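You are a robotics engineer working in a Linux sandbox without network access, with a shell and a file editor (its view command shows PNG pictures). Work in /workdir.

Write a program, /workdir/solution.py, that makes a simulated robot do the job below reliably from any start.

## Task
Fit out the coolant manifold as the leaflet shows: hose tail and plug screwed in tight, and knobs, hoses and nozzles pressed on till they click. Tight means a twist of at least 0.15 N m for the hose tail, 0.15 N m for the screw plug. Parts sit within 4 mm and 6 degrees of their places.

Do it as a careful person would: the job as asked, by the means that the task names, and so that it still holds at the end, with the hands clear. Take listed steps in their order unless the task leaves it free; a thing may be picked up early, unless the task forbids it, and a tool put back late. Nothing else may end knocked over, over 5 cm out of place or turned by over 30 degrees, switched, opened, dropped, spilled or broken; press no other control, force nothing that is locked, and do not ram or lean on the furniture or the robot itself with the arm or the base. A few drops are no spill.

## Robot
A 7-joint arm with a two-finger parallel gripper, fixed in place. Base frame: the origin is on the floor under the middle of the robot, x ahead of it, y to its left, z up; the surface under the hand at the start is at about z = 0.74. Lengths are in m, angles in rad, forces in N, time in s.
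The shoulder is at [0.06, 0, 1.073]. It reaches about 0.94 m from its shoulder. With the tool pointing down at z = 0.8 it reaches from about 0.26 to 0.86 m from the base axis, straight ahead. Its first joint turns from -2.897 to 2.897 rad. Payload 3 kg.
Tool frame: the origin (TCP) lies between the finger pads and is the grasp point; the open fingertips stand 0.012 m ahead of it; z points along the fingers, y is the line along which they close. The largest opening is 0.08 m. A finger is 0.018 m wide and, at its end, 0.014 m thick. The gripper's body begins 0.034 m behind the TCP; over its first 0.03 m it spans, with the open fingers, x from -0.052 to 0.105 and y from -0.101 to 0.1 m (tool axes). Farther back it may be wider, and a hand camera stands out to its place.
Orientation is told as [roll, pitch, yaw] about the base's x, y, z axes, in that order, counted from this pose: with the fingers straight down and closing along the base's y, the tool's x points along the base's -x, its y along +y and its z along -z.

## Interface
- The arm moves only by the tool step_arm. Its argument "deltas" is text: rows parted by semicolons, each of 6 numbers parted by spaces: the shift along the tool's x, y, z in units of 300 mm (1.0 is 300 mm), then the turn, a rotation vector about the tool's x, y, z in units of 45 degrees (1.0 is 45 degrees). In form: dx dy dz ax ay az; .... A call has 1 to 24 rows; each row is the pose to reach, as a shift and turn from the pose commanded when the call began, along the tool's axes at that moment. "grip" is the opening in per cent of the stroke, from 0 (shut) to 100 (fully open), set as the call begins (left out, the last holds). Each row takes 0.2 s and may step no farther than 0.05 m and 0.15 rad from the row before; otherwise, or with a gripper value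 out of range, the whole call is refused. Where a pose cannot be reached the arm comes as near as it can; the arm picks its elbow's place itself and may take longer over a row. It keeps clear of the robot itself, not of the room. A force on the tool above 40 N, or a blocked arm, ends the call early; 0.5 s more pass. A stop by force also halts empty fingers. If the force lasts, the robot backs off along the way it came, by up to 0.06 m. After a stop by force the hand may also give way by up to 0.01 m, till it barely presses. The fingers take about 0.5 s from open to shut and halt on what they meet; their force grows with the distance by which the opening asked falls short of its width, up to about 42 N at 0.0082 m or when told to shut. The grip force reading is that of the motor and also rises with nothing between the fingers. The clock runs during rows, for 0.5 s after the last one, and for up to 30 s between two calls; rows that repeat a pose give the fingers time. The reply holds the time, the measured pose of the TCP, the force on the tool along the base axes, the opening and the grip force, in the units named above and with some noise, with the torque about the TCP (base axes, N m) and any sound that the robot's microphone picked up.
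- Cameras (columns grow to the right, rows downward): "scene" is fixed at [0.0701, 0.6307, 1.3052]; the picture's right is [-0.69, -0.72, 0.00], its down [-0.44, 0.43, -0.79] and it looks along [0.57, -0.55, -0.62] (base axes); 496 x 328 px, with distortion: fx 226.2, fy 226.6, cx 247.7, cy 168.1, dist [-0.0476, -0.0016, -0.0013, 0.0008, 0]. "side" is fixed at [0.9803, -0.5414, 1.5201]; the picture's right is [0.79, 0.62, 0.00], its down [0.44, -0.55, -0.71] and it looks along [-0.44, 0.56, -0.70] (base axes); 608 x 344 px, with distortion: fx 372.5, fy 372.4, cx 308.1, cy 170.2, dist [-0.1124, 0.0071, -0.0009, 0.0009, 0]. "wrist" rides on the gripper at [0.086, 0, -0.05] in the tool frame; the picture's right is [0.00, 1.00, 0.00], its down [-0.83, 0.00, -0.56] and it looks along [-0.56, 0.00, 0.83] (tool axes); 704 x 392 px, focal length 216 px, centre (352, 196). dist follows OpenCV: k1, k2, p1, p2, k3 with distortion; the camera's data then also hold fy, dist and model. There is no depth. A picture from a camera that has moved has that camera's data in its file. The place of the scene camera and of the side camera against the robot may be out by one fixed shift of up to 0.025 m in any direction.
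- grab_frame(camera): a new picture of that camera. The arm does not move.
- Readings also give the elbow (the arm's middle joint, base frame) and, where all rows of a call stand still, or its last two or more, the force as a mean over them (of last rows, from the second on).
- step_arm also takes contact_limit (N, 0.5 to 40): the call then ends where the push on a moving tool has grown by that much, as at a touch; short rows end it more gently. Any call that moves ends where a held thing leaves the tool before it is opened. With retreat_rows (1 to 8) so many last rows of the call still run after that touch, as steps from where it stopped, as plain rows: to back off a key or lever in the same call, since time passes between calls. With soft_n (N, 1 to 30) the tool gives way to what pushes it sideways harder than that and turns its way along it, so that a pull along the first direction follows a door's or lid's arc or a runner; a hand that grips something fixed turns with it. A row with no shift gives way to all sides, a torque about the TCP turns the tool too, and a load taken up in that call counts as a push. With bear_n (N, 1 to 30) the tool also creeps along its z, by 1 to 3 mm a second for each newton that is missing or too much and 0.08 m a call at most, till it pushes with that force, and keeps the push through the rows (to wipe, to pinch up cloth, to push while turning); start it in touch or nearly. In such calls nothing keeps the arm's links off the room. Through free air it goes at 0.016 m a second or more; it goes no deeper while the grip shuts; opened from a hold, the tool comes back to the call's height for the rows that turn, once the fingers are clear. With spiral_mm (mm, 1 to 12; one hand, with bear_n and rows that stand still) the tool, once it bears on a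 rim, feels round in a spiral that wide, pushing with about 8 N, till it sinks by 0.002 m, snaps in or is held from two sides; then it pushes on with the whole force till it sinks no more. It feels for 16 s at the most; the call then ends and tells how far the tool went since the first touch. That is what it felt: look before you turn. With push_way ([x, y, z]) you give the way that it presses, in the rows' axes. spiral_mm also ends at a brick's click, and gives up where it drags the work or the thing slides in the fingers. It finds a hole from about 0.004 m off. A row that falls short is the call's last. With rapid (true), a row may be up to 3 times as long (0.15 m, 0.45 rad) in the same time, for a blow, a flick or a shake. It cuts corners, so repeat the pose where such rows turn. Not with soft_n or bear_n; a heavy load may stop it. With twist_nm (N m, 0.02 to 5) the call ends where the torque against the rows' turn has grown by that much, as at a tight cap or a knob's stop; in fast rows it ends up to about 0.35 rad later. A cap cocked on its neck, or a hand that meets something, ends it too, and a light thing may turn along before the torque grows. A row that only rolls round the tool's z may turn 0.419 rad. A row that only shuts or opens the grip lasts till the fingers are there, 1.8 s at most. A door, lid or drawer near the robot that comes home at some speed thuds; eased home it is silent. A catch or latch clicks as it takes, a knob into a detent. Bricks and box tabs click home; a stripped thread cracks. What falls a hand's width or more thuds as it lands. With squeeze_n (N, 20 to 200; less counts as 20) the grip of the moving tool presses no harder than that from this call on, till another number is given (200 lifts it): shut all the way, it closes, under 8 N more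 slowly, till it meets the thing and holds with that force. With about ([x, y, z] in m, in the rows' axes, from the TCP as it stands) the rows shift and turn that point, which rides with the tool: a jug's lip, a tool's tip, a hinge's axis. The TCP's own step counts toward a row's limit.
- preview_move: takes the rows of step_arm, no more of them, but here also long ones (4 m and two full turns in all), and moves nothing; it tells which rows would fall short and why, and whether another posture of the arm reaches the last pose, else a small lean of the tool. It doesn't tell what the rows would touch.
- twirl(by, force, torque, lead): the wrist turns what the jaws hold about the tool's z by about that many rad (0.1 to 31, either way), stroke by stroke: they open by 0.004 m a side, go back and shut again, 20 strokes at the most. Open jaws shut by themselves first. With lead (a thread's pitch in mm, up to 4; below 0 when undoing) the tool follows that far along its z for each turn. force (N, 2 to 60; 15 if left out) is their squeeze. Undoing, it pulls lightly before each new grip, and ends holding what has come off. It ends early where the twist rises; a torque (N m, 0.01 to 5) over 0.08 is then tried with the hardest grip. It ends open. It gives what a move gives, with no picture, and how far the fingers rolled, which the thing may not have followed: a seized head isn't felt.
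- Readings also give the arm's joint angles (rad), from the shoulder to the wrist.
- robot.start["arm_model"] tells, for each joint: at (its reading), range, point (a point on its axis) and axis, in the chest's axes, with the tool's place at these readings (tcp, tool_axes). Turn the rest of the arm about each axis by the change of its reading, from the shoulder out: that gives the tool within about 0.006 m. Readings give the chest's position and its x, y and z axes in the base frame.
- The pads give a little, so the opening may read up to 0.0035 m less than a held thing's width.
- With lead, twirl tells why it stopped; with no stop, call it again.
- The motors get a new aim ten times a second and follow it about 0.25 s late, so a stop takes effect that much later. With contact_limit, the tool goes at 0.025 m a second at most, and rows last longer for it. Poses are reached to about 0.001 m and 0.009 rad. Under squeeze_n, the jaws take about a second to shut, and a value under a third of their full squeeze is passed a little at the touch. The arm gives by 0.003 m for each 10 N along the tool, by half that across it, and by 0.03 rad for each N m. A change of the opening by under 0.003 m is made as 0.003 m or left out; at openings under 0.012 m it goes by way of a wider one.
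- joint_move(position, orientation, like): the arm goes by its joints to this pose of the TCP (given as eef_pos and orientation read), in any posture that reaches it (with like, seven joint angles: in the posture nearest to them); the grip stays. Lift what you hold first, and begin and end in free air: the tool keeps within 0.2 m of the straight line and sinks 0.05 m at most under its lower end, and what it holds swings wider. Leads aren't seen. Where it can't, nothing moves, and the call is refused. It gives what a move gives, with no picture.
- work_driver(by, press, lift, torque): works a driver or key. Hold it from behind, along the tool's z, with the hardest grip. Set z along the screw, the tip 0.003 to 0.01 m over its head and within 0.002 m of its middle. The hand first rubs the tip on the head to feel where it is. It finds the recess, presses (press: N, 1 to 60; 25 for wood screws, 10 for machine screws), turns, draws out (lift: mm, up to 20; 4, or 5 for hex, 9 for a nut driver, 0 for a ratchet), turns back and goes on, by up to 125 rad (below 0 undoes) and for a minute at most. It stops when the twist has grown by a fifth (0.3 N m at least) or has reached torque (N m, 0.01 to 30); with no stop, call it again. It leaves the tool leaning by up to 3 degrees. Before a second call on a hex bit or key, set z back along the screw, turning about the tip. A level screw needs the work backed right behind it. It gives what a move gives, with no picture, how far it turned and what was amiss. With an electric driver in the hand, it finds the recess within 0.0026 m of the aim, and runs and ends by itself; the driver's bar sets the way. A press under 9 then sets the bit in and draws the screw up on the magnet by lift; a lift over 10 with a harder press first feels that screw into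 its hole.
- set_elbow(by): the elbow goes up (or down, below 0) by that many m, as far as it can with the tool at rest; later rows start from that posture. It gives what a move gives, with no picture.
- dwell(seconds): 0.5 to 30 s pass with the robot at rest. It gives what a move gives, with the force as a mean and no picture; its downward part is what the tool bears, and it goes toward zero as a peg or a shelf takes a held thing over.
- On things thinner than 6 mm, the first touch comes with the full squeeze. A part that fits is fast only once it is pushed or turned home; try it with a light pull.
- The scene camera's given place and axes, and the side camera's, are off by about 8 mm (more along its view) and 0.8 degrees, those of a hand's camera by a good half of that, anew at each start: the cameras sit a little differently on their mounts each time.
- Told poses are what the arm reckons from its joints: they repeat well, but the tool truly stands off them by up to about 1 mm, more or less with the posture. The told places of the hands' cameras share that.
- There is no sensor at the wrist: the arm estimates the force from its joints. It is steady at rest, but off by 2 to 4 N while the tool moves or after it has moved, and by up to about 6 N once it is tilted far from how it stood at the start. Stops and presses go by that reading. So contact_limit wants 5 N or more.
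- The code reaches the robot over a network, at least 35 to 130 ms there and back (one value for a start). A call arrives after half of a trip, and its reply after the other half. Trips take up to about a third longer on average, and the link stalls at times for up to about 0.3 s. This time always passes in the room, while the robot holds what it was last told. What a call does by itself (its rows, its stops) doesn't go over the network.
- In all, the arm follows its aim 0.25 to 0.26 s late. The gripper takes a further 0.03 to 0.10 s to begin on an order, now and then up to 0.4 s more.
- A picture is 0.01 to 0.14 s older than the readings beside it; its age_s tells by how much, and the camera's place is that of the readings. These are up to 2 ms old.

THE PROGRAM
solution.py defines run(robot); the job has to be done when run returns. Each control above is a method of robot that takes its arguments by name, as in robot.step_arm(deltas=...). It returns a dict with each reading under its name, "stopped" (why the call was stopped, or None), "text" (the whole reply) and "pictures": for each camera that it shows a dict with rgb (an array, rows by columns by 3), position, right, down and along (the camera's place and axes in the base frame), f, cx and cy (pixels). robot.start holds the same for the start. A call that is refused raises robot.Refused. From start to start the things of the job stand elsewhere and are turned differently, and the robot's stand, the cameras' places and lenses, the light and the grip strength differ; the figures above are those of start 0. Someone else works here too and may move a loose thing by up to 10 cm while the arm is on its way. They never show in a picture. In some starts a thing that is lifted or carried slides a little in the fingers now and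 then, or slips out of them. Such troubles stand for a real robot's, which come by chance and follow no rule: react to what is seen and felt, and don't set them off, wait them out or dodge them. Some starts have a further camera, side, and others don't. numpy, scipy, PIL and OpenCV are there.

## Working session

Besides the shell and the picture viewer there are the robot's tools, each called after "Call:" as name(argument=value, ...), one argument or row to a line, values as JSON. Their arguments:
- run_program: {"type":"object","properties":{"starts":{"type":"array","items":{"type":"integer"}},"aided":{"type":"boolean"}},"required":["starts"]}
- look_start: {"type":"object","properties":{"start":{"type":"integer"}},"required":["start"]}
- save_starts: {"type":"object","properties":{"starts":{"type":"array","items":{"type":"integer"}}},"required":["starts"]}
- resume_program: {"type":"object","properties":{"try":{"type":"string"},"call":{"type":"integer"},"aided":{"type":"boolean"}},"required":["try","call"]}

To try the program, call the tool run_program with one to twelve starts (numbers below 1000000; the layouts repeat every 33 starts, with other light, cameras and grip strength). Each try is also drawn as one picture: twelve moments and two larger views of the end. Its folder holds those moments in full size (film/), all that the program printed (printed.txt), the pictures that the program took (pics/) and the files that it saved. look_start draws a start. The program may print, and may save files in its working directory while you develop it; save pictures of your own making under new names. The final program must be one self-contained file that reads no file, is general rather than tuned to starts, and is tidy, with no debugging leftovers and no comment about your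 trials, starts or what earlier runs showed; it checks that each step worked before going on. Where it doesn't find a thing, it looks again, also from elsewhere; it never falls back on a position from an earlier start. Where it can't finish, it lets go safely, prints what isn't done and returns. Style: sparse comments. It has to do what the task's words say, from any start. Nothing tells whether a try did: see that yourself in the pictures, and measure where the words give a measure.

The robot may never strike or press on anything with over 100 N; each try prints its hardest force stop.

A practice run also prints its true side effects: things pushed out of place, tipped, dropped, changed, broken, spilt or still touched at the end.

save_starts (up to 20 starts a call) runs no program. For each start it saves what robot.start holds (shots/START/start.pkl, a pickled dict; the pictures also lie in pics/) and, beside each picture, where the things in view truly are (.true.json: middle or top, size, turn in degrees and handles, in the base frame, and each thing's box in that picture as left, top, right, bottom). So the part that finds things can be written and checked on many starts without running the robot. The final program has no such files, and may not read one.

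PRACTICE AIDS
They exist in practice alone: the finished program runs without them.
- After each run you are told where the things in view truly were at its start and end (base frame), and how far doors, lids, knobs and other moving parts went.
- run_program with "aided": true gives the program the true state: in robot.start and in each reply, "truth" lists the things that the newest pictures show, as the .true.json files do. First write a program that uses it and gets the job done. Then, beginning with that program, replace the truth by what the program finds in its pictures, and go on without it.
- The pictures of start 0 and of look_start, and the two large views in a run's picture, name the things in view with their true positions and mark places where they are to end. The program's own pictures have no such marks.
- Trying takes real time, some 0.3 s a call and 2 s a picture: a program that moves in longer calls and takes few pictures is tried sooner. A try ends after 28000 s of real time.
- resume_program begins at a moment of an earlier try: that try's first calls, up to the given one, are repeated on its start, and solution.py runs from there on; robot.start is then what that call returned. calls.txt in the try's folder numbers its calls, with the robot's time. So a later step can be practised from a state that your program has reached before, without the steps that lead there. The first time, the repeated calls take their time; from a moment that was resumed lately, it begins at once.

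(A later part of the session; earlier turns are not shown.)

```bash
cd /workdir; cat src/a_geom.py src/b_shapes.py src/c_sight.py
```

```text
"""Fits out the coolant manifold: hose tail, plug, three knobs, three hoses, three nozzles.

Poses are 4x4 matrices in the base frame, in metres; drawings of things are in millimetres.
The manifold's frame lies on its top, with x toward the balls and y toward the IN hole.
"""
from collections import namedtuple
from functools import lru_cache
from itertools import combinations, islice, product

import cv2
import numpy as np
from scipy.spatial import ConvexHull, cKDTree
from scipy.spatial.transform import Rotation

MM = 1e-3
DEG = np.pi / 180
X, Y, Z = np.eye(3)
DOWN = np.diag([-1., 1., -1.])
AROUND = np.array(list(product((0, -1, 1), repeat=3)))


class Trouble(Exception):
    """A step did not work."""


# ---------------------------------------------------------------- geometry

def turn(vector):
    return Rotation.from_rotvec(vector).as_matrix()


def turn_of(R):
    return Rotation.from_matrix(R).as_rotvec()


def pose(p=(0, 0, 0), R=np.eye(3)):
    T = np.eye(4)
    T[:3, :3], T[:3, 3] = R, p
    return T


def inv(T):
    return np.linalg.inv(T)


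def apply(T, points):
    return points @ np.swapaxes(T[..., :3, :3], -1, -2) + T[..., None, :3, 3]


def shifted(T, by):
    T = T.copy()
    T[..., :3, 3] += by
    return T


def first(entry):
    return entry[0]


def norm(v):
    return np.linalg.norm(v, axis=-1)


def tilt_of(T):
    return np.arccos(np.clip(T[2, 2], -1, 1))


def heading(v):
    return np.arctan2(v[1], v[0])


def wrap(angle):
    return (angle + np.pi) % (2 * np.pi) - np.pi


def swing(a, b):
    """The shortest turn from unit vector a to b, as a rotation vector."""
    axis = np.cross(a, b)
    return axis / (norm(axis) + 1e-12) * np.arctan2(norm(axis), a @ b)


def facing(yaw, pitch=0.):
    """Hand orientation; a positive pitch lifts the camera."""
    return turn(Z * yaw) @ turn(Y * pitch) @ DOWN


class Boxes:
    """Oriented boxes, each given as (frame, low corner, high corner)."""

    def __init__(self, items):
        signs = np.array(list(product((-1, 1), repeat=3)))
        self.half = np.array([np.subtract(high, low) for _, low, high in items]) * MM / 2
        frames = np.array([T @ pose(np.add(low, high) * MM / 2) for T, low, high in items])
        self.basis = np.hstack(frames[:, :3, :3])
        self.offset = np.einsum('bi,bij->bj', frames[:, :3, 3], frames[:, :3, :3]).ravel()
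        self.corners = apply(frames, signs * self.half[:, None])

    def local(self, points):
        return (points @ self.basis - self.offset).reshape(*points.shape[:-1], len(self.half), 3)

    def distance(self, points):
        x, y, z = np.moveaxis(np.abs(self.local(points)) - self.half, -1, 0)
        outside = np.sqrt(np.maximum(x, 0) ** 2 + np.maximum(y, 0) ** 2 + np.maximum(z, 0) ** 2)
        return outside + np.minimum(np.maximum(np.maximum(x, y), z), 0)

    def hide(self, eye, points):
        start = self.local(eye)
        ray = self.local(points) - start + 1e-12
        a, b = (-self.half - start) / ray, (self.half - start) / ray
        near, far = np.minimum(a, b).max(-1), np.maximum(a, b).min(-1)
        return ((near < far) & (far > 0) & (near < 1 - 4 * MM / norm(points - eye)[:, None])).any(-1)

    def edges(self, step):
        pairs = [(i, i | bit) for i in range(8) for bit in (1, 2, 4) if not i & bit]
        return np.concatenate([np.linspace(c[i], c[j], 2 + int(norm(c[i] - c[j]) / step))
                               for c in self.corners for i, j in pairs])


CAMERA = pose((.086, 0, -.05), turn(-34.2 * DEG * Y) @ turn(90 * DEG * Z))
FINGER_BOXES = 6
FULL_GAP = .08


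@lru_cache(None)
def hand_boxes(gap_mm, in_view=False):
    """The hand in the tool frame, fingers first; in_view keeps only what its camera can see."""
    here, g = pose(), gap_mm / 2
    items = []
    for side in (here, pose(R=turn(Z * np.pi))):
        items += [(side, (-9, g, -8), (9, g + 14.5, 12.5)), (side, (-10, g, -20), (10, g + 21, -8)),
                  (side, (-11, g, -36), (11, g + 27, -20))]
    items += [(here, (-22, -92, -100), (22, 92, -34)), (here, (-22, -101, -100), (22, 101, -42))]
    if not in_view:
        items += [(here, (-32, -60, -110), (32, 60, -60)), (here, (-53, -18, -110), (0, 18, -43)),
                  (here, (0, -7, -130), (100, 7, -68)), (CAMERA, (-13, -10, -28), (13, 17, -3)),
                  (here, (-58, -58, -180), (58, 58, -100)), (here, (-80, -80, -290), (80, 80, -170))]
    return Boxes(items)


def hand(gap, in_view=False):
    return hand_boxes(int(round(gap / MM)), in_view)


def fingertips(T, gap):
    """Height of the fingers' lowest corner."""
    return apply(T, hand(gap).corners[:FINGER_BOXES].reshape(-1, 3))[:, 2].min()


# ---------------------------------------------------------------- the things

def lathe(*profile, sides=32, at=(0, 0)):
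    """Corners of a convex body from (radius, height) pairs."""
    a = np.arange(sides) * 2 * np.pi / sides
    return MM * np.concatenate([np.c_[at[0] + r * np.cos(a), at[1] + r * np.sin(a), np.full(sides, z)]
                                for r, z in profile])


def ball(centre, top, at=(0, 0), radius=8.4):
    angles = np.linspace(-.6, np.arcsin((top - centre) / radius), 7)
    return lathe(*[(radius * np.cos(a), centre + radius * np.sin(a)) for a in angles], at=at)


def skin_of(pieces, spacing=5):
    """Points about that many millimetres apart on convex pieces."""
    points = []
    for corners in pieces:
        faces = corners[ConvexHull(corners).simplices]
        points.append(np.linspace(faces, np.roll(faces, 1, 1), 9)[[0, 4, 2, 6, 1, 3, 5, 7]].reshape(-1, 3))
    points = np.concatenate(points)
    return points[np.unique(np.round(points / (spacing * MM)), axis=0, return_index=True)[1]]


class Shape:
    """A kind of part, drawn upright on its foot as convex pieces.

    hold: height of the TCP and width of the grip when it is fitted; entry: how far it sinks onto
    its seat; zones: (from, to, width) of the stretches that can be gripped; lying: tilt at rest
    on its side; repeat: the turn after which it looks the same, 0 if round.
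    """

    def __init__(self, name, colour, pieces, hold, entry, zones, lying=90, repeat=0, screw=False):
        self.name, self.colour, self.pieces, self.screw = name, colour, pieces, screw
        self.hold, self.width = np.multiply(hold, MM)
        self.entry, self.zones = entry * MM, np.multiply(zones, MM)
        self.lying, self.repeat = lying * DEG, repeat * DEG
        corners = np.concatenate(pieces)
        self.hull = corners[ConvexHull(corners).vertices]
        self.height = corners[:, 2].max()
        self.middle = (corners.min(0) + corners.max(0)) / 2
        self.skin, self.fine_skin = skin_of(pieces), skin_of(pieces, 1.5)
        self.bulk = Z * (self.zones[0, :2].mean() if self.height < .06 else self.height / 2)
        self.keyed = repeat >= 180


def hose(name, beads):
    length = 32 + 20 * beads
    bead = ((10.2, -1), (11.7, 2), (11.8, 5), (11.9, 8), (11, 11), (10.3, 15), (8, 19))
    pieces = [lathe((11.6, 0), (11.6, 12.4), (8.9, 18))]
    pieces += [lathe(*[(r, z + 20 * k) for r, z in bead]) for k in range(1, beads + 1)]
    pieces.append(ball(length - 6.6, length))
    zones = [(20 * k, 20 * k + 11, 23.8) for k in {beads, beads - 1}]
    return Shape(name, 'blue', pieces, (length - 24, 23.8), 12, zones)


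def spout():
    a = np.arange(20) * np.pi / 10

    def ring(bend, on, radius=6.85):
        along, out = np.array([0, -np.sin(bend), np.cos(bend)]), np.array([0, np.cos(bend), np.sin(bend)])
        centre = np.array([0, -8.2, 27.8]) + 8.2 * out + on * along
        return MM * (centre + radius * (np.outer(np.cos(a), out) + np.outer(np.sin(a), X)))

    rings = [ring(0, -9)] + [ring(bend, 0) for bend in np.linspace(0, np.pi / 2, 4)]
    tip = np.vstack([rings[-1], ring(np.pi / 2, 8.5), ring(np.pi / 2, 17.9, 4.3)])
    return [np.vstack(pair) for pair in zip(rings, rings[1:])] + [tip]


def fan():
    return MM * np.array([(3.3 * i, width * j, z) for i in (-1, 1) for j in (-1, 1)
                          for width, z in ((7.1, 14), (21.4, 49.5))])


TAIL = Shape('hose tail', 'brass',
             [lathe((6.8, 0), (8, 2), (8, 6)), lathe((14.4, 6), (14.4, 17.4), sides=6), lathe((5.8, 17.4), (5.8, 46))]
             + [lathe((6.9, z), (5.8, z + 6.5)) for z in (26.5, 33, 39.5)],
             (20.5, 28.8), 6, [(6, 17.7, 28.8), (20, 45, 12.6)], lying=102, repeat=60, screw=True)
PLUG = Shape('plug', 'black', [lathe((5, 0), (6, 2), (6, 6)), lathe((12.9, 6), (12.9, 18))],
             (20.5, 25.8), 6, [(6, 18, 25.8)], screw=True)
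PLUG_TIPPED = 38 * DEG
KNOB = Shape('knob', 'red', [lathe((13.6, 0), (13.6, 18)), lathe((14.5, 11), (14.5, 18))],
             (15, 29), 10, [(0, 18, 29)])
SHORT, MEDIUM, LONG = hose('short hose', 2), hose('medium hose', 4), hose('long hose', 6)
ROUND = Shape('round nozzle', 'orange', [lathe((11.7, 0), (11.7, 12.3), (4.4, 45))],
              (15, 23.4), 12, [(0, 14, 23.4)], lying=102)
FLAT = Shape('flat nozzle', 'orange', [lathe((11.8, 0), (11.8, 12.4), (5, 24)), fan()],
             (38, 6.6), 12, [(0, 13, 23.6), (27, 49, 6.6)], lying=102, repeat=180)
BENT = Shape('bent nozzle', 'orange', [lathe((11.8, 0), (11.8, 12.3), (6.85, 22))] + spout(),
             (15, 23.6), 12, [(0, 13, 23.6)], lying=102, repeat=360)

ROWS = (55.1, 0, -55.1)
ROW_OFF = 20.5
HOLE_OFF = 112
THREAD = 1.25
BALLS = [piece for y in ROWS for piece in (lathe((14.3, 0), (14.3, 7.6), sides=6, at=(ROW_OFF, y)),
                                           ball(13.4, 19.9, (ROW_OFF, y)))]
STEMS = [piece for y in ROWS for piece in (lathe((9.8, 0), (9.8, 7.7), sides=6, at=(-ROW_OFF, y)),
                                           lathe((4, 7.7), (4, 17), (2.8, 18.2), at=(-ROW_OFF, y)))]
HOLES = [lathe((8.1, -.4), at=(0, HOLE_OFF)), lathe((6.5, -.4), at=(0, -HOLE_OFF))]
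TOP = [MM * np.array([(i * x, j * y, 0) for i in (-1, 1) for j in (-1, 1) for x, y in ((38, 131), (34, 135.3))])]
FITTINGS = skin_of(BALLS + STEMS)
PEGS = np.concatenate([lathe((r, -2), sides=8, at=(-26.5, side * y)) for side, r in ((1, 7.5), (-1, 3))
                       for y in (235, 300, 365)] + [lathe((7.5, -2), sides=8, at=(47.5, y)) for y in (235, 300, 365)])

ROUGH_TABLE = .74
TABLE = -32
BLOCKS = [((-38, -135, TABLE), (38, 135, 0)), ((-65, 202, TABLE), (87, 398, -8)),
          ((-65, -398, TABLE), (87, -202, -8))]
TABS = [((-17, -160, TABLE), (17, 160, -20)), ((-3, 180, TABLE), (25, 420, -22)),
        ((-3, -420, TABLE), (25, -180, -22))]
LEDGE = .024
BACK_WALL = .35
LEAN = pose((0, 0, 6 * MM), turn(30 * DEG * Y))
LEAFLET = [(LEAN, (0, -210, -5), (8, 210, 300)), (LEAN, (0, -120, 60), (160, 120, 300)),
           (pose(), (0, -210, 0), (193, 210, 4))]
SHEET = [apply(LEAN, MM * np.array(list(product((0, 3), (-210, 210), (0, 297)))))]

# The leaflet in its order: picture number, shape, foot of the seated part, the hose it sits on.
Step = namedtuple('Step', 'picture shape foot under')
STEPS = ([Step(2, TAIL, (0, HOLE_OFF, -6), None), Step(3, PLUG, (0, -HOLE_OFF, -6), None)]
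         + [Step(4, KNOB, (-ROW_OFF, y, 8), None) for y in ROWS]
         + [Step(5, shape, (ROW_OFF, y, 8), None) for shape, y in zip((SHORT, MEDIUM, LONG), ROWS)]
         + [Step(picture, shape, (ROW_OFF, y, under.height / MM - 4), under)
            for picture, shape, under, y in zip((6, 7, 8), (ROUND, FLAT, BENT), (SHORT, MEDIUM, LONG), ROWS)])


# ---------------------------------------------------------------- pictures

TABLE_GREEN = np.array([80, 103, 85], np.float32)


def ramp(x, low, high):
    return np.clip((x - low) / (high - low), 0, 1).astype(np.float32)


def colour_map(image, name):
    r, g, b = cv2.split(cv2.GaussianBlur(image, (0, 0), .6))
    redness, warmth = (r - g) / (r + 12), (r - b) / (r + 12)
    if name == 'red':
        return ramp(redness, .25, .5) * ramp((g - b) / (r + 12), .2, .13)
    if name == 'orange':
        return ramp(redness, .18, .38) * ramp((g - b) / (r + 12), .09, .15)
    if name == 'brass':
        return ramp(warmth, .24, .44) * ramp(redness, .42, .3)
    if name == 'blue':
        return ramp((b - g) / (b + 12), .18, .38)
    if name == 'paper':
        return ramp(np.minimum(r, b), 110, 140) * ramp((g - r) / (g + 3), .16, .1)
    greenness = (g - r) / (g + 20)
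    return np.maximum(ramp(g, 42, 24), ramp(greenness, .13, .07) * ramp(g, 125, 70) * ramp(warmth, .2, .1))


class Eye:
    """The wrist camera: its place on the hand and its colour balance."""

    def __init__(self, start):
        self.mount = CAMERA.copy()
        pixels = start['pictures']['wrist']['rgb'][:240].reshape(-1, 3).astype(np.float32)
        green = pixels[(pixels[:, 1] > 1.1 * pixels[:, 0]) & (pixels[:, 1] > .98 * pixels[:, 2]) & (pixels[:, 1] > 55)]
        self.gain = TABLE_GREEN / np.median(green, 0) if len(green) > 2000 else np.ones(3, np.float32)


class View:
    """A picture of the wrist camera."""

    def __init__(self, eye, picture, position, gap):
        self.eye, self.gap = eye, gap
        axes = Rotation.from_matrix(np.c_[picture['right'], picture['down'], picture['along']]).as_matrix()
        self.tool = pose(position, axes @ CAMERA[:3, :3].T)
        self.image = picture['rgb'].astype(np.float32) * eye.gain
        self.size = np.array(self.image.shape[1::-1])
        self.f, self.centre = picture['f'], np.array([picture['cx'], picture['cy']]) - .5
        self.maps = {}

    @property
    def camera(self):
        return self.tool @ self.eye.mount

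    def colour(self, name):
        if name not in self.maps:
            self.maps[name] = colour_map(self.image, name)
        return self.maps[name]

    def project(self, points):
        camera = self.camera
        q = (points - camera[:3, 3]) @ camera[:3, :3]
        return q[..., :2] / np.maximum(q[..., 2:], 1e-3) * self.f + self.centre

    def on_level(self, pixels, z):
        camera = self.camera
        rays = np.c_[(pixels - self.centre) / self.f, np.ones(len(pixels))] @ camera[:3, :3].T
        return camera[:3, 3] + rays * (z - camera[2, 3]) / np.minimum(rays[:, 2:], -1e-3)

    def sees(self, points, solids=None):
        pixels = self.project(points)
        seen = ((pixels > 4) & (pixels < self.size - 5)).all(1)
        seen[seen] = ~hand(self.gap, True).hide(self.eye.mount[:3, 3], apply(inv(self.tool), points[seen]))
        if solids is not None:
            seen[seen] = ~solids.hide(self.camera[:3, 3], points[seen])
        return seen

    def sample(self, name, points):
        x, y = np.moveaxis(np.clip(self.project(points) + .5, 0, self.size - 1).astype(int), -1, 0)
        return self.colour(name)[y, x]

    def blobs(self, name, z):
        _, _, stats, centres = cv2.connectedComponentsWithStats((self.colour(name) > .5).astype(np.uint8))
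        return self.on_level(centres[1:][stats[1:, 4] >= 8], z)

    def outline(self, pieces, count):
        """Points on the silhouette of the first count pieces, with their normals in the picture."""
        hulls = []
        for corners in pieces:
            pixels = self.project(corners)
            order = cv2.convexHull(pixels.astype(np.float32), returnPoints=False)[:, 0]
            a, side = pixels[order], np.roll(pixels[order], -1, 0) - pixels[order]
            length = norm(side) + 1e-9
            normal = np.c_[side[:, 1], -side[:, 0]] / length[:, None]
            if np.abs(a).max() < 3000 and length.sum() > 4:
                hulls.append((corners[order], a, length, normal, (a * normal).sum(1), len(hulls) < count))
        points, normals = [np.zeros((0, 3))], [np.zeros((0, 2))]
        for corners, a, length, normal, _, wanted in hulls:
            if not wanted:
                break
            ends = np.cumsum(length)
            along = np.arange(.75, ends[-1], 1.5)
            i = np.searchsorted(ends, along)
            point = corners[i] + (np.roll(corners, -1, 0) - corners)[i] * (1 - (ends[i] - along) / length[i])[:, None]
            pixel, keep = self.project(point), np.ones(len(i), bool)
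            for _, b, _, planes, levels, _ in hulls:
                if b is not a and (b.min(0) < a.max(0) + 3).all() and (a.min(0) < b.max(0) + 3).all():
                    keep &= (pixel @ planes.T - levels).max(1) > -.01
                    keep &= ((pixel + 1.5 * normal[i]) @ planes.T - levels).max(1) > .7
            points.append(point[keep])
            normals.append(normal[i][keep])
        return np.concatenate(points), np.concatenate(normals)

    def edges(self, pixels, normals, reach, colour):
        """How far along each normal the colour ends, and how clearly."""
        steps = np.arange(-reach - 3, reach + 3.01, .5)
        lines = pixels[:, None] + steps[:, None] * normals[:, None]
        across = .6 * np.c_[-normals[:, 1], normals[:, 0]][:, None]

        def profile(image):
            return sum(cv2.remap(image, (lines + k * across).astype(np.float32), None, cv2.INTER_LINEAR,
                                 borderMode=cv2.BORDER_REPLICATE) for k in (-1, 0, 1)) / 3

        rgb = profile(self.image)
        strength = norm(rgb[:, 4:] - rgb[:, :-4])[:, 4:-4]
        if colour:
            inside = profile(self.colour(colour)) - (rgb[..., 1] / 100 if colour == 'black' else 0)
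            strength = 10 * np.sqrt(strength) * np.maximum(inside[:, 2:-10] - inside[:, 10:-2], 0)
        rows, best = np.arange(len(pixels)), strength.argmax(1)
        change = rgb[rows, best + 9] - rgb[rows, best + 3]
        change /= norm(change)[:, None] + 1e-6
        slope = np.maximum(((rgb[:, 2:] - rgb[:, :-2]) * change[:, None]).sum(2), 0) ** 2
        offset = steps[best + 6]
        for _ in range(4):
            weight = slope * np.exp(-.5 * ((steps[1:-1] - offset[:, None]) / 1.3) ** 2) + 1e-12
            offset = (weight * steps[1:-1]).sum(1) / weight.sum(1)
        return offset, strength[rows, best] > 15

    def measure(self, groups, T, reach, solids):
        """Outline points, their pixels per metre of motion, and where the picture's edges lie."""
        found = []
        for colour, pieces, covers in groups:
            points, normals = self.outline([apply(T, corners) for corners in pieces + covers], len(pieces))
            seen = self.sees(points, solids)
            if seen.any():
                points, normals = points[seen], normals[seen]
                found.append((points, normals) + self.edges(self.project(points), normals, reach, colour))
        if not found:
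            return np.zeros((0, 3)), np.zeros((0, 3)), np.zeros(0), np.zeros(0, bool)
        points, normals, offset, clear = map(np.concatenate, zip(*found))
        camera = self.camera
        q = (points - camera[:3, 3]) @ camera[:3, :3]
        gain = np.c_[normals, -(normals * q[:, :2]).sum(1) / q[:, 2]] * self.f / q[:, 2:]
        return points, gain @ camera[:3, :3].T, offset, clear

    def stencil(self, pieces):
        """The silhouette of convex pieces, and the part of the picture that it is in."""
        pixels = [self.project(corners) for corners in pieces]
        low = np.clip(np.concatenate(pixels).min(0), 0, self.size - 1).astype(int)
        high = np.clip(np.concatenate(pixels).max(0), 0, self.size - 1).astype(int) + 1
        mask = np.zeros((high - low)[::-1], np.uint8)
        for corners in pixels:
            if np.abs(corners).max() < 3000:
                cv2.fillConvexPoly(mask, cv2.convexHull(np.round(corners - low).astype(np.int32)), 1)
        return mask, np.s_[low[1]:high[1], low[0]:high[0]]

    def cover(self, shape, T):
        """Area of the shape's silhouette that has its colour, less the area that has not."""
        mask, window = self.stencil([apply(T, corners) for corners in shape.pieces])
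        inside = self.colour(shape.colour)[window][mask > 0]
        return (2 * inside - 1).sum() * (norm(T[:3, 3] - self.camera[:3, 3]) / self.f) ** 2

    def mark_stray(self, colour, pieces):
        """Makes the map 'stray': the colour, but undecided where known pieces are."""
        known = np.zeros(self.image.shape[:2], np.uint8)
        mask, window = self.stencil(pieces)
        known[window] = mask
        self.maps['stray'] = np.where(cv2.dilate(known, np.ones((5, 5))), .5, self.colour(colour))


def fit(groups, T, views, reaches, spread, solids=None, axes=np.eye(3), pivot=np.zeros(3), eye=None):
    """Moves T (and the camera's mount, if eye is given) till the outlines lie on the pictures' edges.

    spread: how far T may be expected to shift along and turn about each of the axes.
    """
    stiffness = np.diag(4 / np.square(list(spread) + ([.01] * 3 + [.01] * 3 if eye else [])))
    moved = np.zeros(len(stiffness))
    for reach in reaches:
        centre = apply(T, pivot)[0]
        rows, offsets = [], []
        for view in views:
            points, gain, offset, clear = view.measure(groups, T, reach, solids)
            row = [gain @ axes, np.cross(points - centre, gain) @ axes]
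            if eye:
                camera = view.camera
                row += [-gain @ camera[:3, :3], -np.cross(points - camera[:3, 3], gain) @ camera[:3, :3]]
            rows.append(np.hstack(row)[clear])
            offsets.append(offset[clear])
        J, offset = np.concatenate(rows), np.concatenate(offsets)
        step = np.zeros(len(moved))
        for scale in max(.4, reach / 4) * np.array([3, 2, 1.4, 1, 1, 1]):
            weighted = J.T / (1 + ((J @ step - offset) / scale) ** 2) ** 2
            step = np.linalg.solve(weighted @ J + stiffness, weighted @ offset - stiffness @ moved)
        moved += step
        R = turn(axes @ step[3:6])
        T = pose(centre + axes @ step[:3] - R @ centre, R) @ T
        if eye:
            eye.mount = eye.mount @ pose(step[6:9], turn(step[9:]))
    return T


def agreement(groups, T, views, solids=None):
    """Per view: the number of outline points that lie on an edge, and the number in sight."""
    measured = [view.measure(groups, T, 2, solids) for view in views]
    return np.array([((clear & (np.abs(offset) < 1.1)).sum(), len(clear)) for _, _, offset, clear in measured])


def share(counts):
    hits, total = np.reshape(counts, (-1, 2)).sum(0)
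    return hits / max(total, 25)


def group(shape):
    return [(shape.colour, shape.pieces, [])]


FITTING_GROUPS = [('orange', BALLS, STEMS), ('brass', STEMS, BALLS)]
MANIFOLD_GROUPS = FITTING_GROUPS + [(None, HOLES, BALLS + STEMS), (None, TOP, BALLS + STEMS)]


def spot_manifold(view, table):
    """A row of three orange balls beside a row of three brass stems."""
    level = table - TABLE * MM
    balls, stems = view.blobs('orange', level + .009), view.blobs('brass', level + .008)
    best, least = None, .012
    if len(balls) < 3 or len(stems) < 2:
        return None
    for a, b in combinations(balls, 2):
        if abs(norm(a - b) - 2 * ROWS[0] * MM) < .016:
            for y in ((a - b) / norm(a - b), (b - a) / norm(a - b)):
                x = np.cross(y, Z)
                T = pose((a + b) / 2 - ROW_OFF * MM * x - .009 * Z, np.c_[x, y, Z])
                wanted = apply(T, MM * np.array([(-ROW_OFF, row, 8) for row in ROWS]))
                error = np.sort(norm(wanted[:, None] - stems).min(1))[1] + norm(balls - (a + b) / 2).min()
                if error < least and x @ T[:3, 3] > 0:
                    best, least = T, error
    return best


def spot_leaflet(views, manifold):
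    """The middle of the leaflet's foot, with x pointing behind it, and how well it shows."""
    slope = LEAN[:3, 2]
    rim = apply(LEAN, np.r_[np.outer(np.linspace(-.2, .2, 21), Y),
                            [(0, side * .21, up) for side in (-1, 1) for up in np.linspace(.01, .13, 7)]])
    outward = np.r_[[-X] * 21, [-Y] * 7, [Y] * 7]
    inward = np.r_[[slope] * 21, [Y] * 7, [-Y] * 7]
    centre, span, step = np.array([(.21, 0, 0), (.16, .26, 32 * DEG), (.01, .02, 4 * DEG)])
    for margin in (.012, .006, .003):
        grid = np.stack(np.meshgrid(*[np.arange(-a, a + b / 2, b) for a, b in zip(span, step)]), -1).reshape(-1, 3)
        grid += centre
        frames = np.tile(pose(), (len(grid), 1, 1))
        frames[:, :3, :3], frames[:, :2, 3], frames[:, 2, 3] = turn(np.outer(grid[:, 2], Z)), grid[:, :2], TABLE * MM
        inside, outside = (apply(manifold @ frames, rim + margin * way) for way in (inward, outward))
        score = sum(np.clip(view.sample('paper', inside) - view.sample('paper', outside), -.3, 1).mean(1)
                    for view in views) / len(views)
        centre, span, step = grid[score.argmax()], step * 1.5, step / 3
    blocks = Boxes([(manifold, *box) for box in BLOCKS])
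    spread = [.004, .004, 1e-5, 1e-5, 1e-5, .02]
    leaflet = fit([('paper', SHEET, [])], manifold @ frames[score.argmax()], views, (6, 4, 3, 2), spread, blocks)
    return leaflet, score.max()
```

```bash
cd /workdir; cat src/d_bench.py src/e_arm.py
```

```text
# ---------------------------------------------------------------- the bench

class Thing:
    def __init__(self, shape, T):
        self.shape, self.T = shape, T
        self.seated, self.tries, self.failed = False, 0, []

    @property
    def skin(self):
        return apply(self.T, self.shape.skin)

    @property
    def middle(self):
        return apply(self.T, self.shape.middle)[0]

    def encloses(self, point):
        local = apply(inv(self.T), point)[0]
        return norm(local[:2]) < .008 and 0 < local[2] < self.shape.height

    def overlaps(self, other):
        """Whether both claim one place, as when a stretch of a hose is taken for a shorter hose."""
        shared = self.encloses(other.middle) or other.encloses(self.middle)
        return norm(self.middle - other.middle) < .012 or (shared and self.shape.colour == other.shape.colour)


def resting(shape, direction):
    """Orientations in which the shape can stand or lie, in families."""
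    yaws = np.arange(0, shape.repeat - .01, 20 * DEG) if shape.repeat else [0]
    families = [[turn(Z * yaw) for yaw in yaws]]
    if shape.height < .02:
        families.append([turn(X * np.pi)])
    rolls = np.arange(0, shape.repeat - .01, 45 * DEG if shape.keyed else 30 * DEG) if shape.repeat else [0]
    for side, tilt in product((direction, direction + np.pi), [shape.lying] + [PLUG_TIPPED] * (shape is PLUG)):
        families.append([turn(Z * (side + yaw)) @ turn(Y * tilt) @ turn(Z * roll)
                         for yaw in np.arange(-4, 4) * np.pi / 8 for roll in rolls])
    return families


def tumbled(shape, spots, views, count=6):
    """Poses of any orientation, about some spots, in which the shape is best covered with stray colour."""
    core = (shape.skin[::len(shape.skin) // 40] - shape.middle) * .9
    rolls = np.arange(0, shape.repeat - .01, 40 * DEG) if shape.keyed else [0]
    ups = np.linspace(1, -1, 160)
    turns = [turn(Z * 2.4 * k) @ turn(Y * np.arccos(up)) @ turn(Z * roll) for k, up in enumerate(ups) for roll in rolls]
    tweaks = np.array([pose(shift, turn(lean)) for shift in 3 * MM * AROUND
                       for lean in np.r_[[np.zeros(3)], np.eye(3), -np.eye(3)] * 5 * DEG])

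    def best_of(poses):
        cover = sum(view.sample('stray', apply(poses, core)).mean(1) for view in views)
        return cover.max(), poses[cover.argmax()]

    def differ(a, b):
        return a[:3, 2] @ b[:3, 2] < .92 or (shape.keyed and abs(a[:3, 0] @ b[:3, 0]) < .6)

    rough = [best_of(shifted(np.array([pose(R=R)] * len(spots)), spots)) for R in turns]
    chosen = []
    for _, T in sorted(rough, key=first, reverse=True):
        if len(chosen) < count and all(differ(T, other) for other in chosen):
            for _ in range(5):
                T = best_of(T @ tweaks)[1]
            chosen.append(T)
    return [T @ pose(-shape.middle) for T in chosen]


def lookalikes(thing):
    """Other poses in which a thing has nearly the same outline."""
    shape = thing.shape
    flipped = thing.T @ pose(Z * (shape.height + shape.entry * (shape is PLUG)), turn(X * np.pi))
    if shape.colour == 'blue':
        return [T @ pose(shift * Z) for T in (thing.T, flipped) for shift in (0, -.02, .02)][1:]
    return [flipped] if shape in (PLUG, KNOB) else []


def toppled(shape, R):
    """The orientation in which a shape comes to rest when it is let go."""
    tilt = np.arccos(np.clip(R[2, 2], -1, 1))
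    rest = min((0, shape.lying, np.pi), key=lambda rest: abs(rest - tilt))
    axis = np.cross(Z, R[:, 2])
    return turn(axis / (norm(axis) + 1e-12) * (rest - tilt)) @ R


def turned_like(thing, seat):
    """The seat, turned about its axis as near to the thing's own turn as the leaflet allows."""
    angle, shape = heading((inv(seat) @ thing.T)[:3, 0]), thing.shape
    return seat @ pose(R=turn(Z * (np.round(angle / shape.repeat) * shape.repeat if shape.keyed else angle)))


class Bench:
    """What is known of the manifold, its trays, the leaflet and the parts."""

    def __init__(self, frame):
        self.frame, self.things = frame, []
        self.leaflet = frame @ pose((.06, 0, TABLE * MM))

    @property
    def table(self):
        return self.frame[2, 3] + TABLE * MM

    def at(self, x, y, height=0.):
        return apply(self.frame, np.array([x, y, TABLE * MM + height]))[0]

    def solids(self):
        return Boxes([(self.frame, *box) for box in BLOCKS + TABS]
                     + [(self.leaflet @ T, low, high) for T, low, high in LEAFLET])

    def support(self, points):
        """Height of the surface under points."""
        local = apply(inv(self.frame), points)[:, :2] / MM
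        level = np.full(len(local), float(TABLE))
        for low, high in BLOCKS:
            level[((local > low[:2]) & (local < high[:2])).all(1)] = high[2]
        return self.frame[2, 3] + level * MM

    def laid(self, shape, R, spot):
        """The pose of a shape, turned by R, that rests with its middle over spot."""
        foot = spot - R @ shape.middle
        foot[2] = self.support(spot[None])[0] - (shape.hull @ R[2]).min()
        return pose(foot, R)

    def obstacles(self, *without):
        return Obstacles(self, [thing for thing in self.things if thing not in without])

    def shows_gone(self, thing, view):
        """Whether a near view shows the thing's place empty; None if it does not show the place."""
        core = thing.middle + .6 * (thing.skin - thing.middle)
        if norm(thing.middle - view.camera[:3, 3]) > .35 or view.sees(core, self.solids()).mean() < .8:
            return None
        colours = {other.shape.colour for other in self.things}
        return np.max([view.sample(colour, core) for colour in colours], 0).mean() < .4

    def refine(self, shape, T, views, reaches=(4, 3, 2, 2), level=True):
        """The pose that fits the views best, and how many outline points agree with it."""
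        solids, spin = self.solids(), .3 if shape.repeat else 1e-5
        T = fit(group(shape), T, views, reaches, [.005] * 3 + [.15, .15, spin], solids, T[:3, :3], shape.middle)
        lean = swing(T[:3, 2], Z * np.sign(T[2, 2]))
        if level and norm(lean) < min(8 * DEG, .002 / shape.height):
            middle = apply(T, shape.middle)[0]
            T = pose(middle, turn(lean)) @ pose(-middle) @ T
            T = fit(group(shape), T, views, (2, 2), [.004] * 3 + [1e-5, 1e-5, spin], solids, pivot=shape.middle)
        return T, agreement(group(shape), T, views, solids)

    def guesses(self, shapes, spots, direction, views):
        """Ways in which the shapes may stand or lie at some spots."""
        return [(shape, max((self.laid(shape, R, spot) for spot, R in product(spots, family)),
                            key=lambda T: sum(view.cover(shape, T) for view in views[:3])))
                for shape in shapes for family in resting(shape, direction)]

    def judge(self, shape, T, views):
        """A score for a guess, and the thing as it fits the views."""
        T, counts = self.refine(shape, T, views, (8, 6, 4, 3, 2, 2))
        scale = [norm(T[:3, 3] - view.camera[:3, 3]) for view in views]
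        score = np.dot(1.4 * counts[:, 0] - .4 * counts[:, 1], scale)
        lowest = apply(T, shape.hull)[:, 2].min()
        teetering = .9 < abs(T[2, 2]) < .9999
        score *= (share(counts) > .5) * (lowest > self.table - .0035) * (1 - .2 * teetering)
        # Plug and knob have much the same outline either way up.
        if shape is PLUG and abs(T[2, 2]) > .9:
            in_hole = T[2, 2] > 0 and norm(T[:2, 3] - self.at(0, -HOLE_OFF * MM)[:2]) < .004
            score *= 1 if in_hole or abs(lowest - self.support(T[None, :3, 3])[0]) < .003 else .5
        if shape is KNOB and not self.bore_fits(T, views):
            score *= .5
        return score, Thing(shape, T)

    def identify(self, guesses, views):
        """The score of the guess that explains the views best, and its thing or None."""
        best = max((self.judge(shape, T, views) for shape, T in guesses), key=first)
        best = max([best] + [self.judge(best[1].shape, T, views) for T in lookalikes(best[1])], key=first)
        return best if best[0] > 0 else (0, None)

    @staticmethod
    def bore_fits(T, views):
        """Whether a knob's dark bore shows at its foot and not at its top, as far as they are in sight."""
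        def red(view, radius, end):
            ring = apply(T, lathe((radius, 0), sides=8) + end * Z)
            x, y = np.clip(view.project(ring) + .5, 0, view.size - 1).astype(int).T
            return np.median(view.image[y, x, 0])

        votes = 0
        for view in views:
            sight = apply(inv(T), view.camera[:3, 3])[0]
            end = KNOB.height * (sight[2] > 0)
            weight = max(abs(sight[2]) / norm(sight) - .3, 0)
            votes += weight if (red(view, 2, end) < .8 * red(view, 9, end)) == (end == 0) else -weight
        return votes >= 0

    def best_views(self, spot, views, count=4):
        solids = self.solids()
        near = [view for view in views if view.sees(spot + lathe((9, 0), (9, 8), sides=4), solids).mean() > .7]
        return sorted(near, key=lambda view: norm(view.camera[:3, 3] - spot))[:count]

    def weights(self, points, views):
        """How much each view tells about each point."""
        solids = self.solids()
        distances = [norm(points - view.camera[:3, 3]) for view in views]
        return np.array([view.sees(points, solids) * (d < .6) / d ** 2 for view, d in zip(views, distances)])

    def find(self, shapes, views):
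        """Looks for the shapes all over the bench; a shape may be named more than once."""
        before, missing = self.things, list(shapes)
        self.things = [thing for thing in before if thing.seated]
        for _, thing in sorted(self.find_resting(shapes, views), key=first, reverse=True):
            if thing.shape in missing and not any(map(thing.overlaps, self.things)):
                missing.remove(thing.shape)
                self.things.append(thing)
        for shape in list(missing):
            thing = self.find_raised([other for other in missing if other.colour == shape.colour], views)
            if thing:
                missing.remove(thing.shape)
                self.things.append(thing)
        for thing, old in product(self.things, before):
            if thing.shape is old.shape and norm(thing.middle - old.middle) < .015:
                thing.tries, thing.failed = old.tries, old.failed
        return not missing

    def find_resting(self, shapes, views):
        """Things, each with its score, that stand or lie on the table, the trays or the manifold."""
        cell = 4 * MM
        x, y = np.meshgrid(np.arange(-.36, .34, cell), np.arange(-.64, .64, cell))
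        grid = apply(self.frame, np.c_[x.ravel(), y.ravel(), np.zeros(x.size)])
        grid[:, 2] = self.support(grid) + 8 * MM
        behind = apply(inv(self.leaflet), grid)
        taken = np.concatenate([apply(self.frame, FITTINGS)] + [thing.skin for thing in self.things])
        weights = self.weights(grid, views)
        free = ((behind[:, 0] < 0) | (np.abs(behind[:, 1]) > .215)) & ((weights > 0).sum(0) > 1)
        free &= cKDTree(taken[:, :2]).query(grid[:, :2], distance_upper_bound=4 * MM)[0] > 1
        for colour in sorted({shape.colour for shape in shapes}):
            kinds = [shape for shape in dict.fromkeys(shapes) if shape.colour == colour]
            votes = (weights * [view.sample(colour, grid) for view in views]).sum(0) / (weights.sum(0) + 1e-9)
            votes = ((votes > .55) & free).reshape(x.shape).astype(np.uint8)
            for _ in range(14):
                density = cv2.GaussianBlur(votes.astype(np.float32), (0, 0), 1.8) * votes
                if density.max() < .4:
                    break
                labels = cv2.connectedComponents(votes)[1].ravel()
                peak, patch = grid[density.argmax()], labels == labels[density.argmax()]
                near = self.best_views(peak, views)
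                if patch.sum() < 600 and len(near) > 1:
                    centre = grid[patch].mean(0)
                    direction = heading(np.linalg.svd(grid[patch, :2] - centre[:2], full_matrices=False)[2][0])
                    spots = [centre, peak] if norm(centre - peak) > cell else [centre]
                    score, thing = self.identify(self.guesses(kinds, spots, direction, near), near)
                    if thing:
                        yield score, thing
                        patch = cKDTree(thing.skin[:, :2]).query(grid[:, :2], distance_upper_bound=.009)[0] < 1
                        patch |= norm(grid - peak) < .008
                votes[patch.reshape(x.shape)] = 0

    def mark_stray(self, colour, views, without=None):
        known = [apply(self.frame, piece) for piece in BALLS + STEMS]
        known += [apply(thing.T, piece) for thing in self.things if thing is not without
                  for piece in thing.shape.pieces]
        for view in views:
            view.mark_stray(colour, known)

    def find_again(self, thing, views):
        """The thing as near views show it about its last place, or None."""
        shape = thing.shape
        guesses = [(shape, thing.T)] + self.guesses([shape], [thing.middle], heading(thing.T[:3, 2]), views)
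        found = self.identify(guesses, views)[1]
        if found and tilt_of(found.T) < .05:
            return found
        self.mark_stray(shape.colour, views, thing)
        guesses += [(shape, T) for T in tumbled(shape, (found or thing).middle + 4 * MM * AROUND, views)]
        return self.identify(guesses, views)[1]

    def find_raised(self, shapes, views):
        """One of some shapes of a colour that leans or lies on other things, or None."""
        self.mark_stray(shapes[0].colour, views)
        points = apply(self.frame, np.mgrid[-.35:.25:.005, -.5:.5:.005, -.024:.19:.005].reshape(3, -1).T)
        points = points[sum(view.sample('stray', points) > .6 for view in views) > 1]
        points = points[self.solids().distance(points).min(1) > .004]
        shown = np.array([view.sample('stray', points) for view in views])
        weights = self.weights(points, views) * (shown != .5)
        points = points[((weights * (shown - .7)).sum(0) > 0) & ((weights > 0).sum(0) > 1)]
        for _ in range(5):
            density = cKDTree(points).query_ball_point(points, .012, return_length=True)
            if density.max(initial=0) < 10:
                break
            peak = points[density.argmax()]
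            near = self.best_views(peak, views, 5)
            if len(near) > 1:
                patch = norm(points - peak) < max(shape.height for shape in shapes) / 2
                spots = points[patch][np.argsort(-density[patch])[:400]]
                spots = spots[::1 + len(spots) // 80]
                guesses = [(shape, T) for shape in dict.fromkeys(shapes) for T in tumbled(shape, spots, near)]
                thing = self.identify(guesses, near)[1]
                if thing and not any(map(thing.overlaps, self.things)):
                    return thing
            points = points[norm(points - peak) > .025]
        return None


class Obstacles:
    """The bench as it stands, for checking poses of the hand."""

    def __init__(self, bench, things):
        self.table, self.solids = bench.table, bench.solids()
        self.wall = inv(bench.frame)
        self.parts = np.concatenate([apply(bench.frame, np.r_[FITTINGS, PEGS])] + [thing.skin for thing in things])
        self.points = np.r_[self.parts, self.solids.edges(.008)]
        self.tree = cKDTree(self.parts)

    def height_over(self, points):
        """Distance of points from the table, the solids and the back wall."""
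        return np.min([self.solids.distance(points).min(-1), points[..., 2] - self.table,
                       BACK_WALL - (points @ self.wall[0, :3] + self.wall[0, 3])], axis=0)

    def room(self, poses, gap):
        """For each pose: room under the fingertips, beside the fingers and around the hand's body."""
        boxes = hand(gap)
        corners = self.height_over(apply(poses, boxes.corners.reshape(-1, 3)))
        fingers, body = np.split(corners, [8 * FINGER_BOXES], 1)
        room = np.c_[fingers.min(1), np.full(len(poses), .05), body.min(1)]
        for k, T in enumerate(poses):
            local = (self.points - T[:3, 3]) @ T[:3, :3]
            local = local[(np.abs(local - (.02, 0, -.14)) < (.125, .13, .18)).all(1)]
            if len(local):
                fingers, body = np.split(boxes.distance(local), [FINGER_BOXES], 1)
                room[k, 1:] = np.minimum(room[k, 1:], (fingers.min(), body.min()))
        return room

    def clearance(self, poses, gap, load=None):
        least = self.room(poses, gap).min()
        if load is not None:
            points = apply(poses, load)
            from_parts = self.tree.query(points, distance_upper_bound=.03)[0]
            least = min(least, self.height_over(points).min(), from_parts.min())
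        return least

    def blocks_sight(self, eye, target):
        line = np.linspace(target + (eye - target) * .03 / norm(eye - target), eye, 30)
        return self.solids.hide(eye, target[None])[0] or self.tree.query(line)[0].min() < .01


# ---------------------------------------------------------------- the arm

def lean_and_yaw(T):
    lean = swing(-Z, T[:3, 2])
    return lean, heading(turn(-lean) @ -T[:3, 0])


def unwound(T, q):
    """The hand's yaw, counted on the side of the wrist's dead zone that posture q is on."""
    rough = q[0] + q[2] - q[6]
    return rough + wrap(lean_and_yaw(T)[1] - rough)


def leg(a, b, yaw_a, yaw_b, step=.03):
    """Poses from a (left out) to b, a row apart."""
    lean_a, lean_b = lean_and_yaw(a)[0], lean_and_yaw(b)[0]
    count = max(norm(b[:3, 3] - a[:3, 3]) / step, (abs(yaw_b - yaw_a) + norm(lean_b - lean_a)) / .12)
    return np.array([pose(a[:3, 3] + t * (b[:3, 3] - a[:3, 3]),
                          turn(lean_a + t * (lean_b - lean_a)) @ facing(yaw_a + t * (yaw_b - yaw_a)))
                     for t in np.linspace(0, 1, int(count) + 2)[1:]])


class Arm:
    """The robot's calls, its latest readings and its reach."""

    def __init__(self, robot):
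        self.robot, start = robot, robot.start
        model = start['arm_model']
        chest = pose(start['chest position'], np.array(start['chest axes']).T)
        self.pivots = apply(chest, np.array(model['point']))
        self.axes = np.array(model['axis']) @ chest[:3, :3].T
        self.axes /= norm(self.axes)[:, None]
        self.spins = np.cross(np.eye(3), self.axes[:, None])
        self.tool = chest @ pose(model['tcp'], np.array(model['tool_axes']).T)
        self.at = np.array(model['at'])
        self.low, self.high = np.array(model['range']).T
        self.low[3] = .52
        self.clicks = 0
        self.read(start)

    def read(self, reply):
        self.T = pose(reply['eef_pos'], Rotation.from_euler('xyz', reply['orientation']).as_matrix() @ DOWN)
        self.q = np.array(reply['joint angles'])
        self.force = np.array(reply.get('mean force', reply['ft_force']))
        self.gap, self.elbow = reply['finger_gap'], np.array(reply['elbow'])
        self.stopped, self.squeezing = reply['stopped'], reply['grip_force'] > 5
        self.clicks += any(word in str(reply.get('heard')) for word in ('snap', 'click'))
        return reply

    @property
    def yaw(self):
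        return unwound(self.T, self.q)

    def forward(self, q):
        R, p, axes, pivots = np.eye(3), np.zeros(3), [], []
        for axis, pivot, K, angle in zip(self.axes, self.pivots, self.spins, q - self.at):
            axes.append(R @ axis)
            pivots.append(R @ pivot + p)
            R = R @ (np.eye(3) + np.sin(angle) * K + (1 - np.cos(angle)) * K @ K)
            p = pivots[-1] - R @ pivot
        T = pose(p, R) @ self.tool
        return T, np.c_[np.cross(axes, T[:3, 3] - pivots), .3 * np.array(axes)].T

    def solve(self, T, q, margin, centring):
        for _ in range(25):
            q = np.clip(q, self.low + margin, self.high - margin)
            now, J = self.forward(q)
            error = np.r_[T[:3, 3] - now[:3, 3], .3 * turn_of(T[:3, :3] @ now[:3, :3].T)]
            if norm(error) < 5e-4:
                return q
            inverse = J.T @ np.linalg.inv(J @ J.T + 1e-4 * np.eye(6))
            step = inverse @ error - centring * q[2] * (np.eye(7) - inverse @ J)[2]
            q = q + step * min(1, .6 / np.abs(step).max())
        return None

    def posture(self, T):
        """Joint angles that reach T with the elbow up and well inside their ranges, or None."""
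        if norm(T[:3, 3] - .21 * T[:3, 2] - self.pivots[1]) > .81:
            return None
        azimuth = heading(T[:3, 3] - self.pivots[0])
        roll = wrap(lean_and_yaw(T)[1] - azimuth - np.pi / 4) + np.pi / 4
        q = self.solve(T, np.array([azimuth, .4, 0, 2, 0, .7, -roll]), .14, .5)
        # A steeply leaning hand keeps off the straight wrist, where the arm can flip over.
        return None if q is None or (T[2, 2] > -.85 and (q[5] < .4 or abs(q[4]) > 2)) else q

    def can_follow(self, poses, end):
        """Whether the arm gets along poses to about posture end without flipping its wrist."""
        q, straightest = self.q, min(self.q[5], end[5], .25) - .1
        for T in poses[::-2][::-1]:
            q = self.solve(T, q, .02, 0)
            if q is None or q[5] < straightest:
                return False
        return True

    def rows(self, steps, **options):
        """One call; steps are poses in the frame of the tool as last commanded."""
        table = np.c_[steps[:, :3, 3] / .3, turn_of(steps[:, :3, :3]) / (np.pi / 4)]
        deltas = '; '.join(' '.join(f'{value:.6f}' for value in row) for row in table)
        return self.read(self.robot.step_arm(deltas=deltas, **options))

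    def follow(self, poses, **options):
        for part in np.array_split(poses, np.ceil(len(poses) / 21)):
            self.rows(inv(self.T) @ np.r_[part, part[[-1] * 3]], **options)
            if self.stopped:
                raise Trouble(f'the arm was stopped: {self.stopped}')
            if self.off(part[-1]) > .015:
                raise Trouble('the arm fell short')

    def off(self, T, point=np.zeros(3)):
        return norm(apply(T, point) - apply(self.T, point))[0] + .06 * norm(turn_of(T[:3, :3] @ self.T[:3, :3].T))

    def move(self, T, step=.03, **options):
        """A straight move with less than half a turn."""
        yaw = self.yaw
        self.follow(leg(self.T, T, yaw, yaw + wrap(lean_and_yaw(T)[1] - yaw), step), **options)

    def settle(self, T, point=np.zeros(3)):
        """Corrects the pose till the given point of the tool frame is where T has it."""
        for _ in range(4):
            if self.off(T, point) < .5 * MM:
                break
            self.move(T)

    def nudge(self, shift=np.zeros(3), rotation=np.zeros(3), **options):
        """Adds to the commanded pose, in the base's axes, and feels the force at rest."""
        R = self.T[:3, :3]
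        return self.rows(np.array([pose(shift @ R, turn(rotation @ R))] * 4), **options)

    def lower_to(self, height):
        """Sinks slowly to that height; gives whether something was touched on the way."""
        depths = np.linspace(0, self.T[2, 3] - height, 22)[1:, None]
        self.rows(np.array([pose(shift) for shift in -depths * self.T[2, :3]]), contact_limit=8)
        return bool(self.stopped)

    def raise_elbow(self):
        """Brings the elbow back over the line to the wrist if it has wandered sideways."""
        across = np.cross(Z, self.T[:3, 3] - .21 * self.T[:3, 2] - self.pivots[1])
        if abs((self.elbow - self.pivots[1]) @ across) > .1 * norm(across):
            self.read(self.robot.set_elbow(by=.1))

    def rearrange(self, T):
        """Goes to T by the joints, into the usual posture."""
        orientation = Rotation.from_matrix(T[:3, :3] @ DOWN).as_euler('xyz')
        self.read(self.robot.joint_move(position=T[:3, 3].tolist(), orientation=orientation.tolist(),
                                        like=self.posture(T).tolist()))

    def grip(self, gap):
        for _ in range(2):
            self.rows(np.array([pose()] * 5), grip=float(np.clip(100 * gap / FULL_GAP, 0, 100)))
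            if not self.stopped:
                break
```

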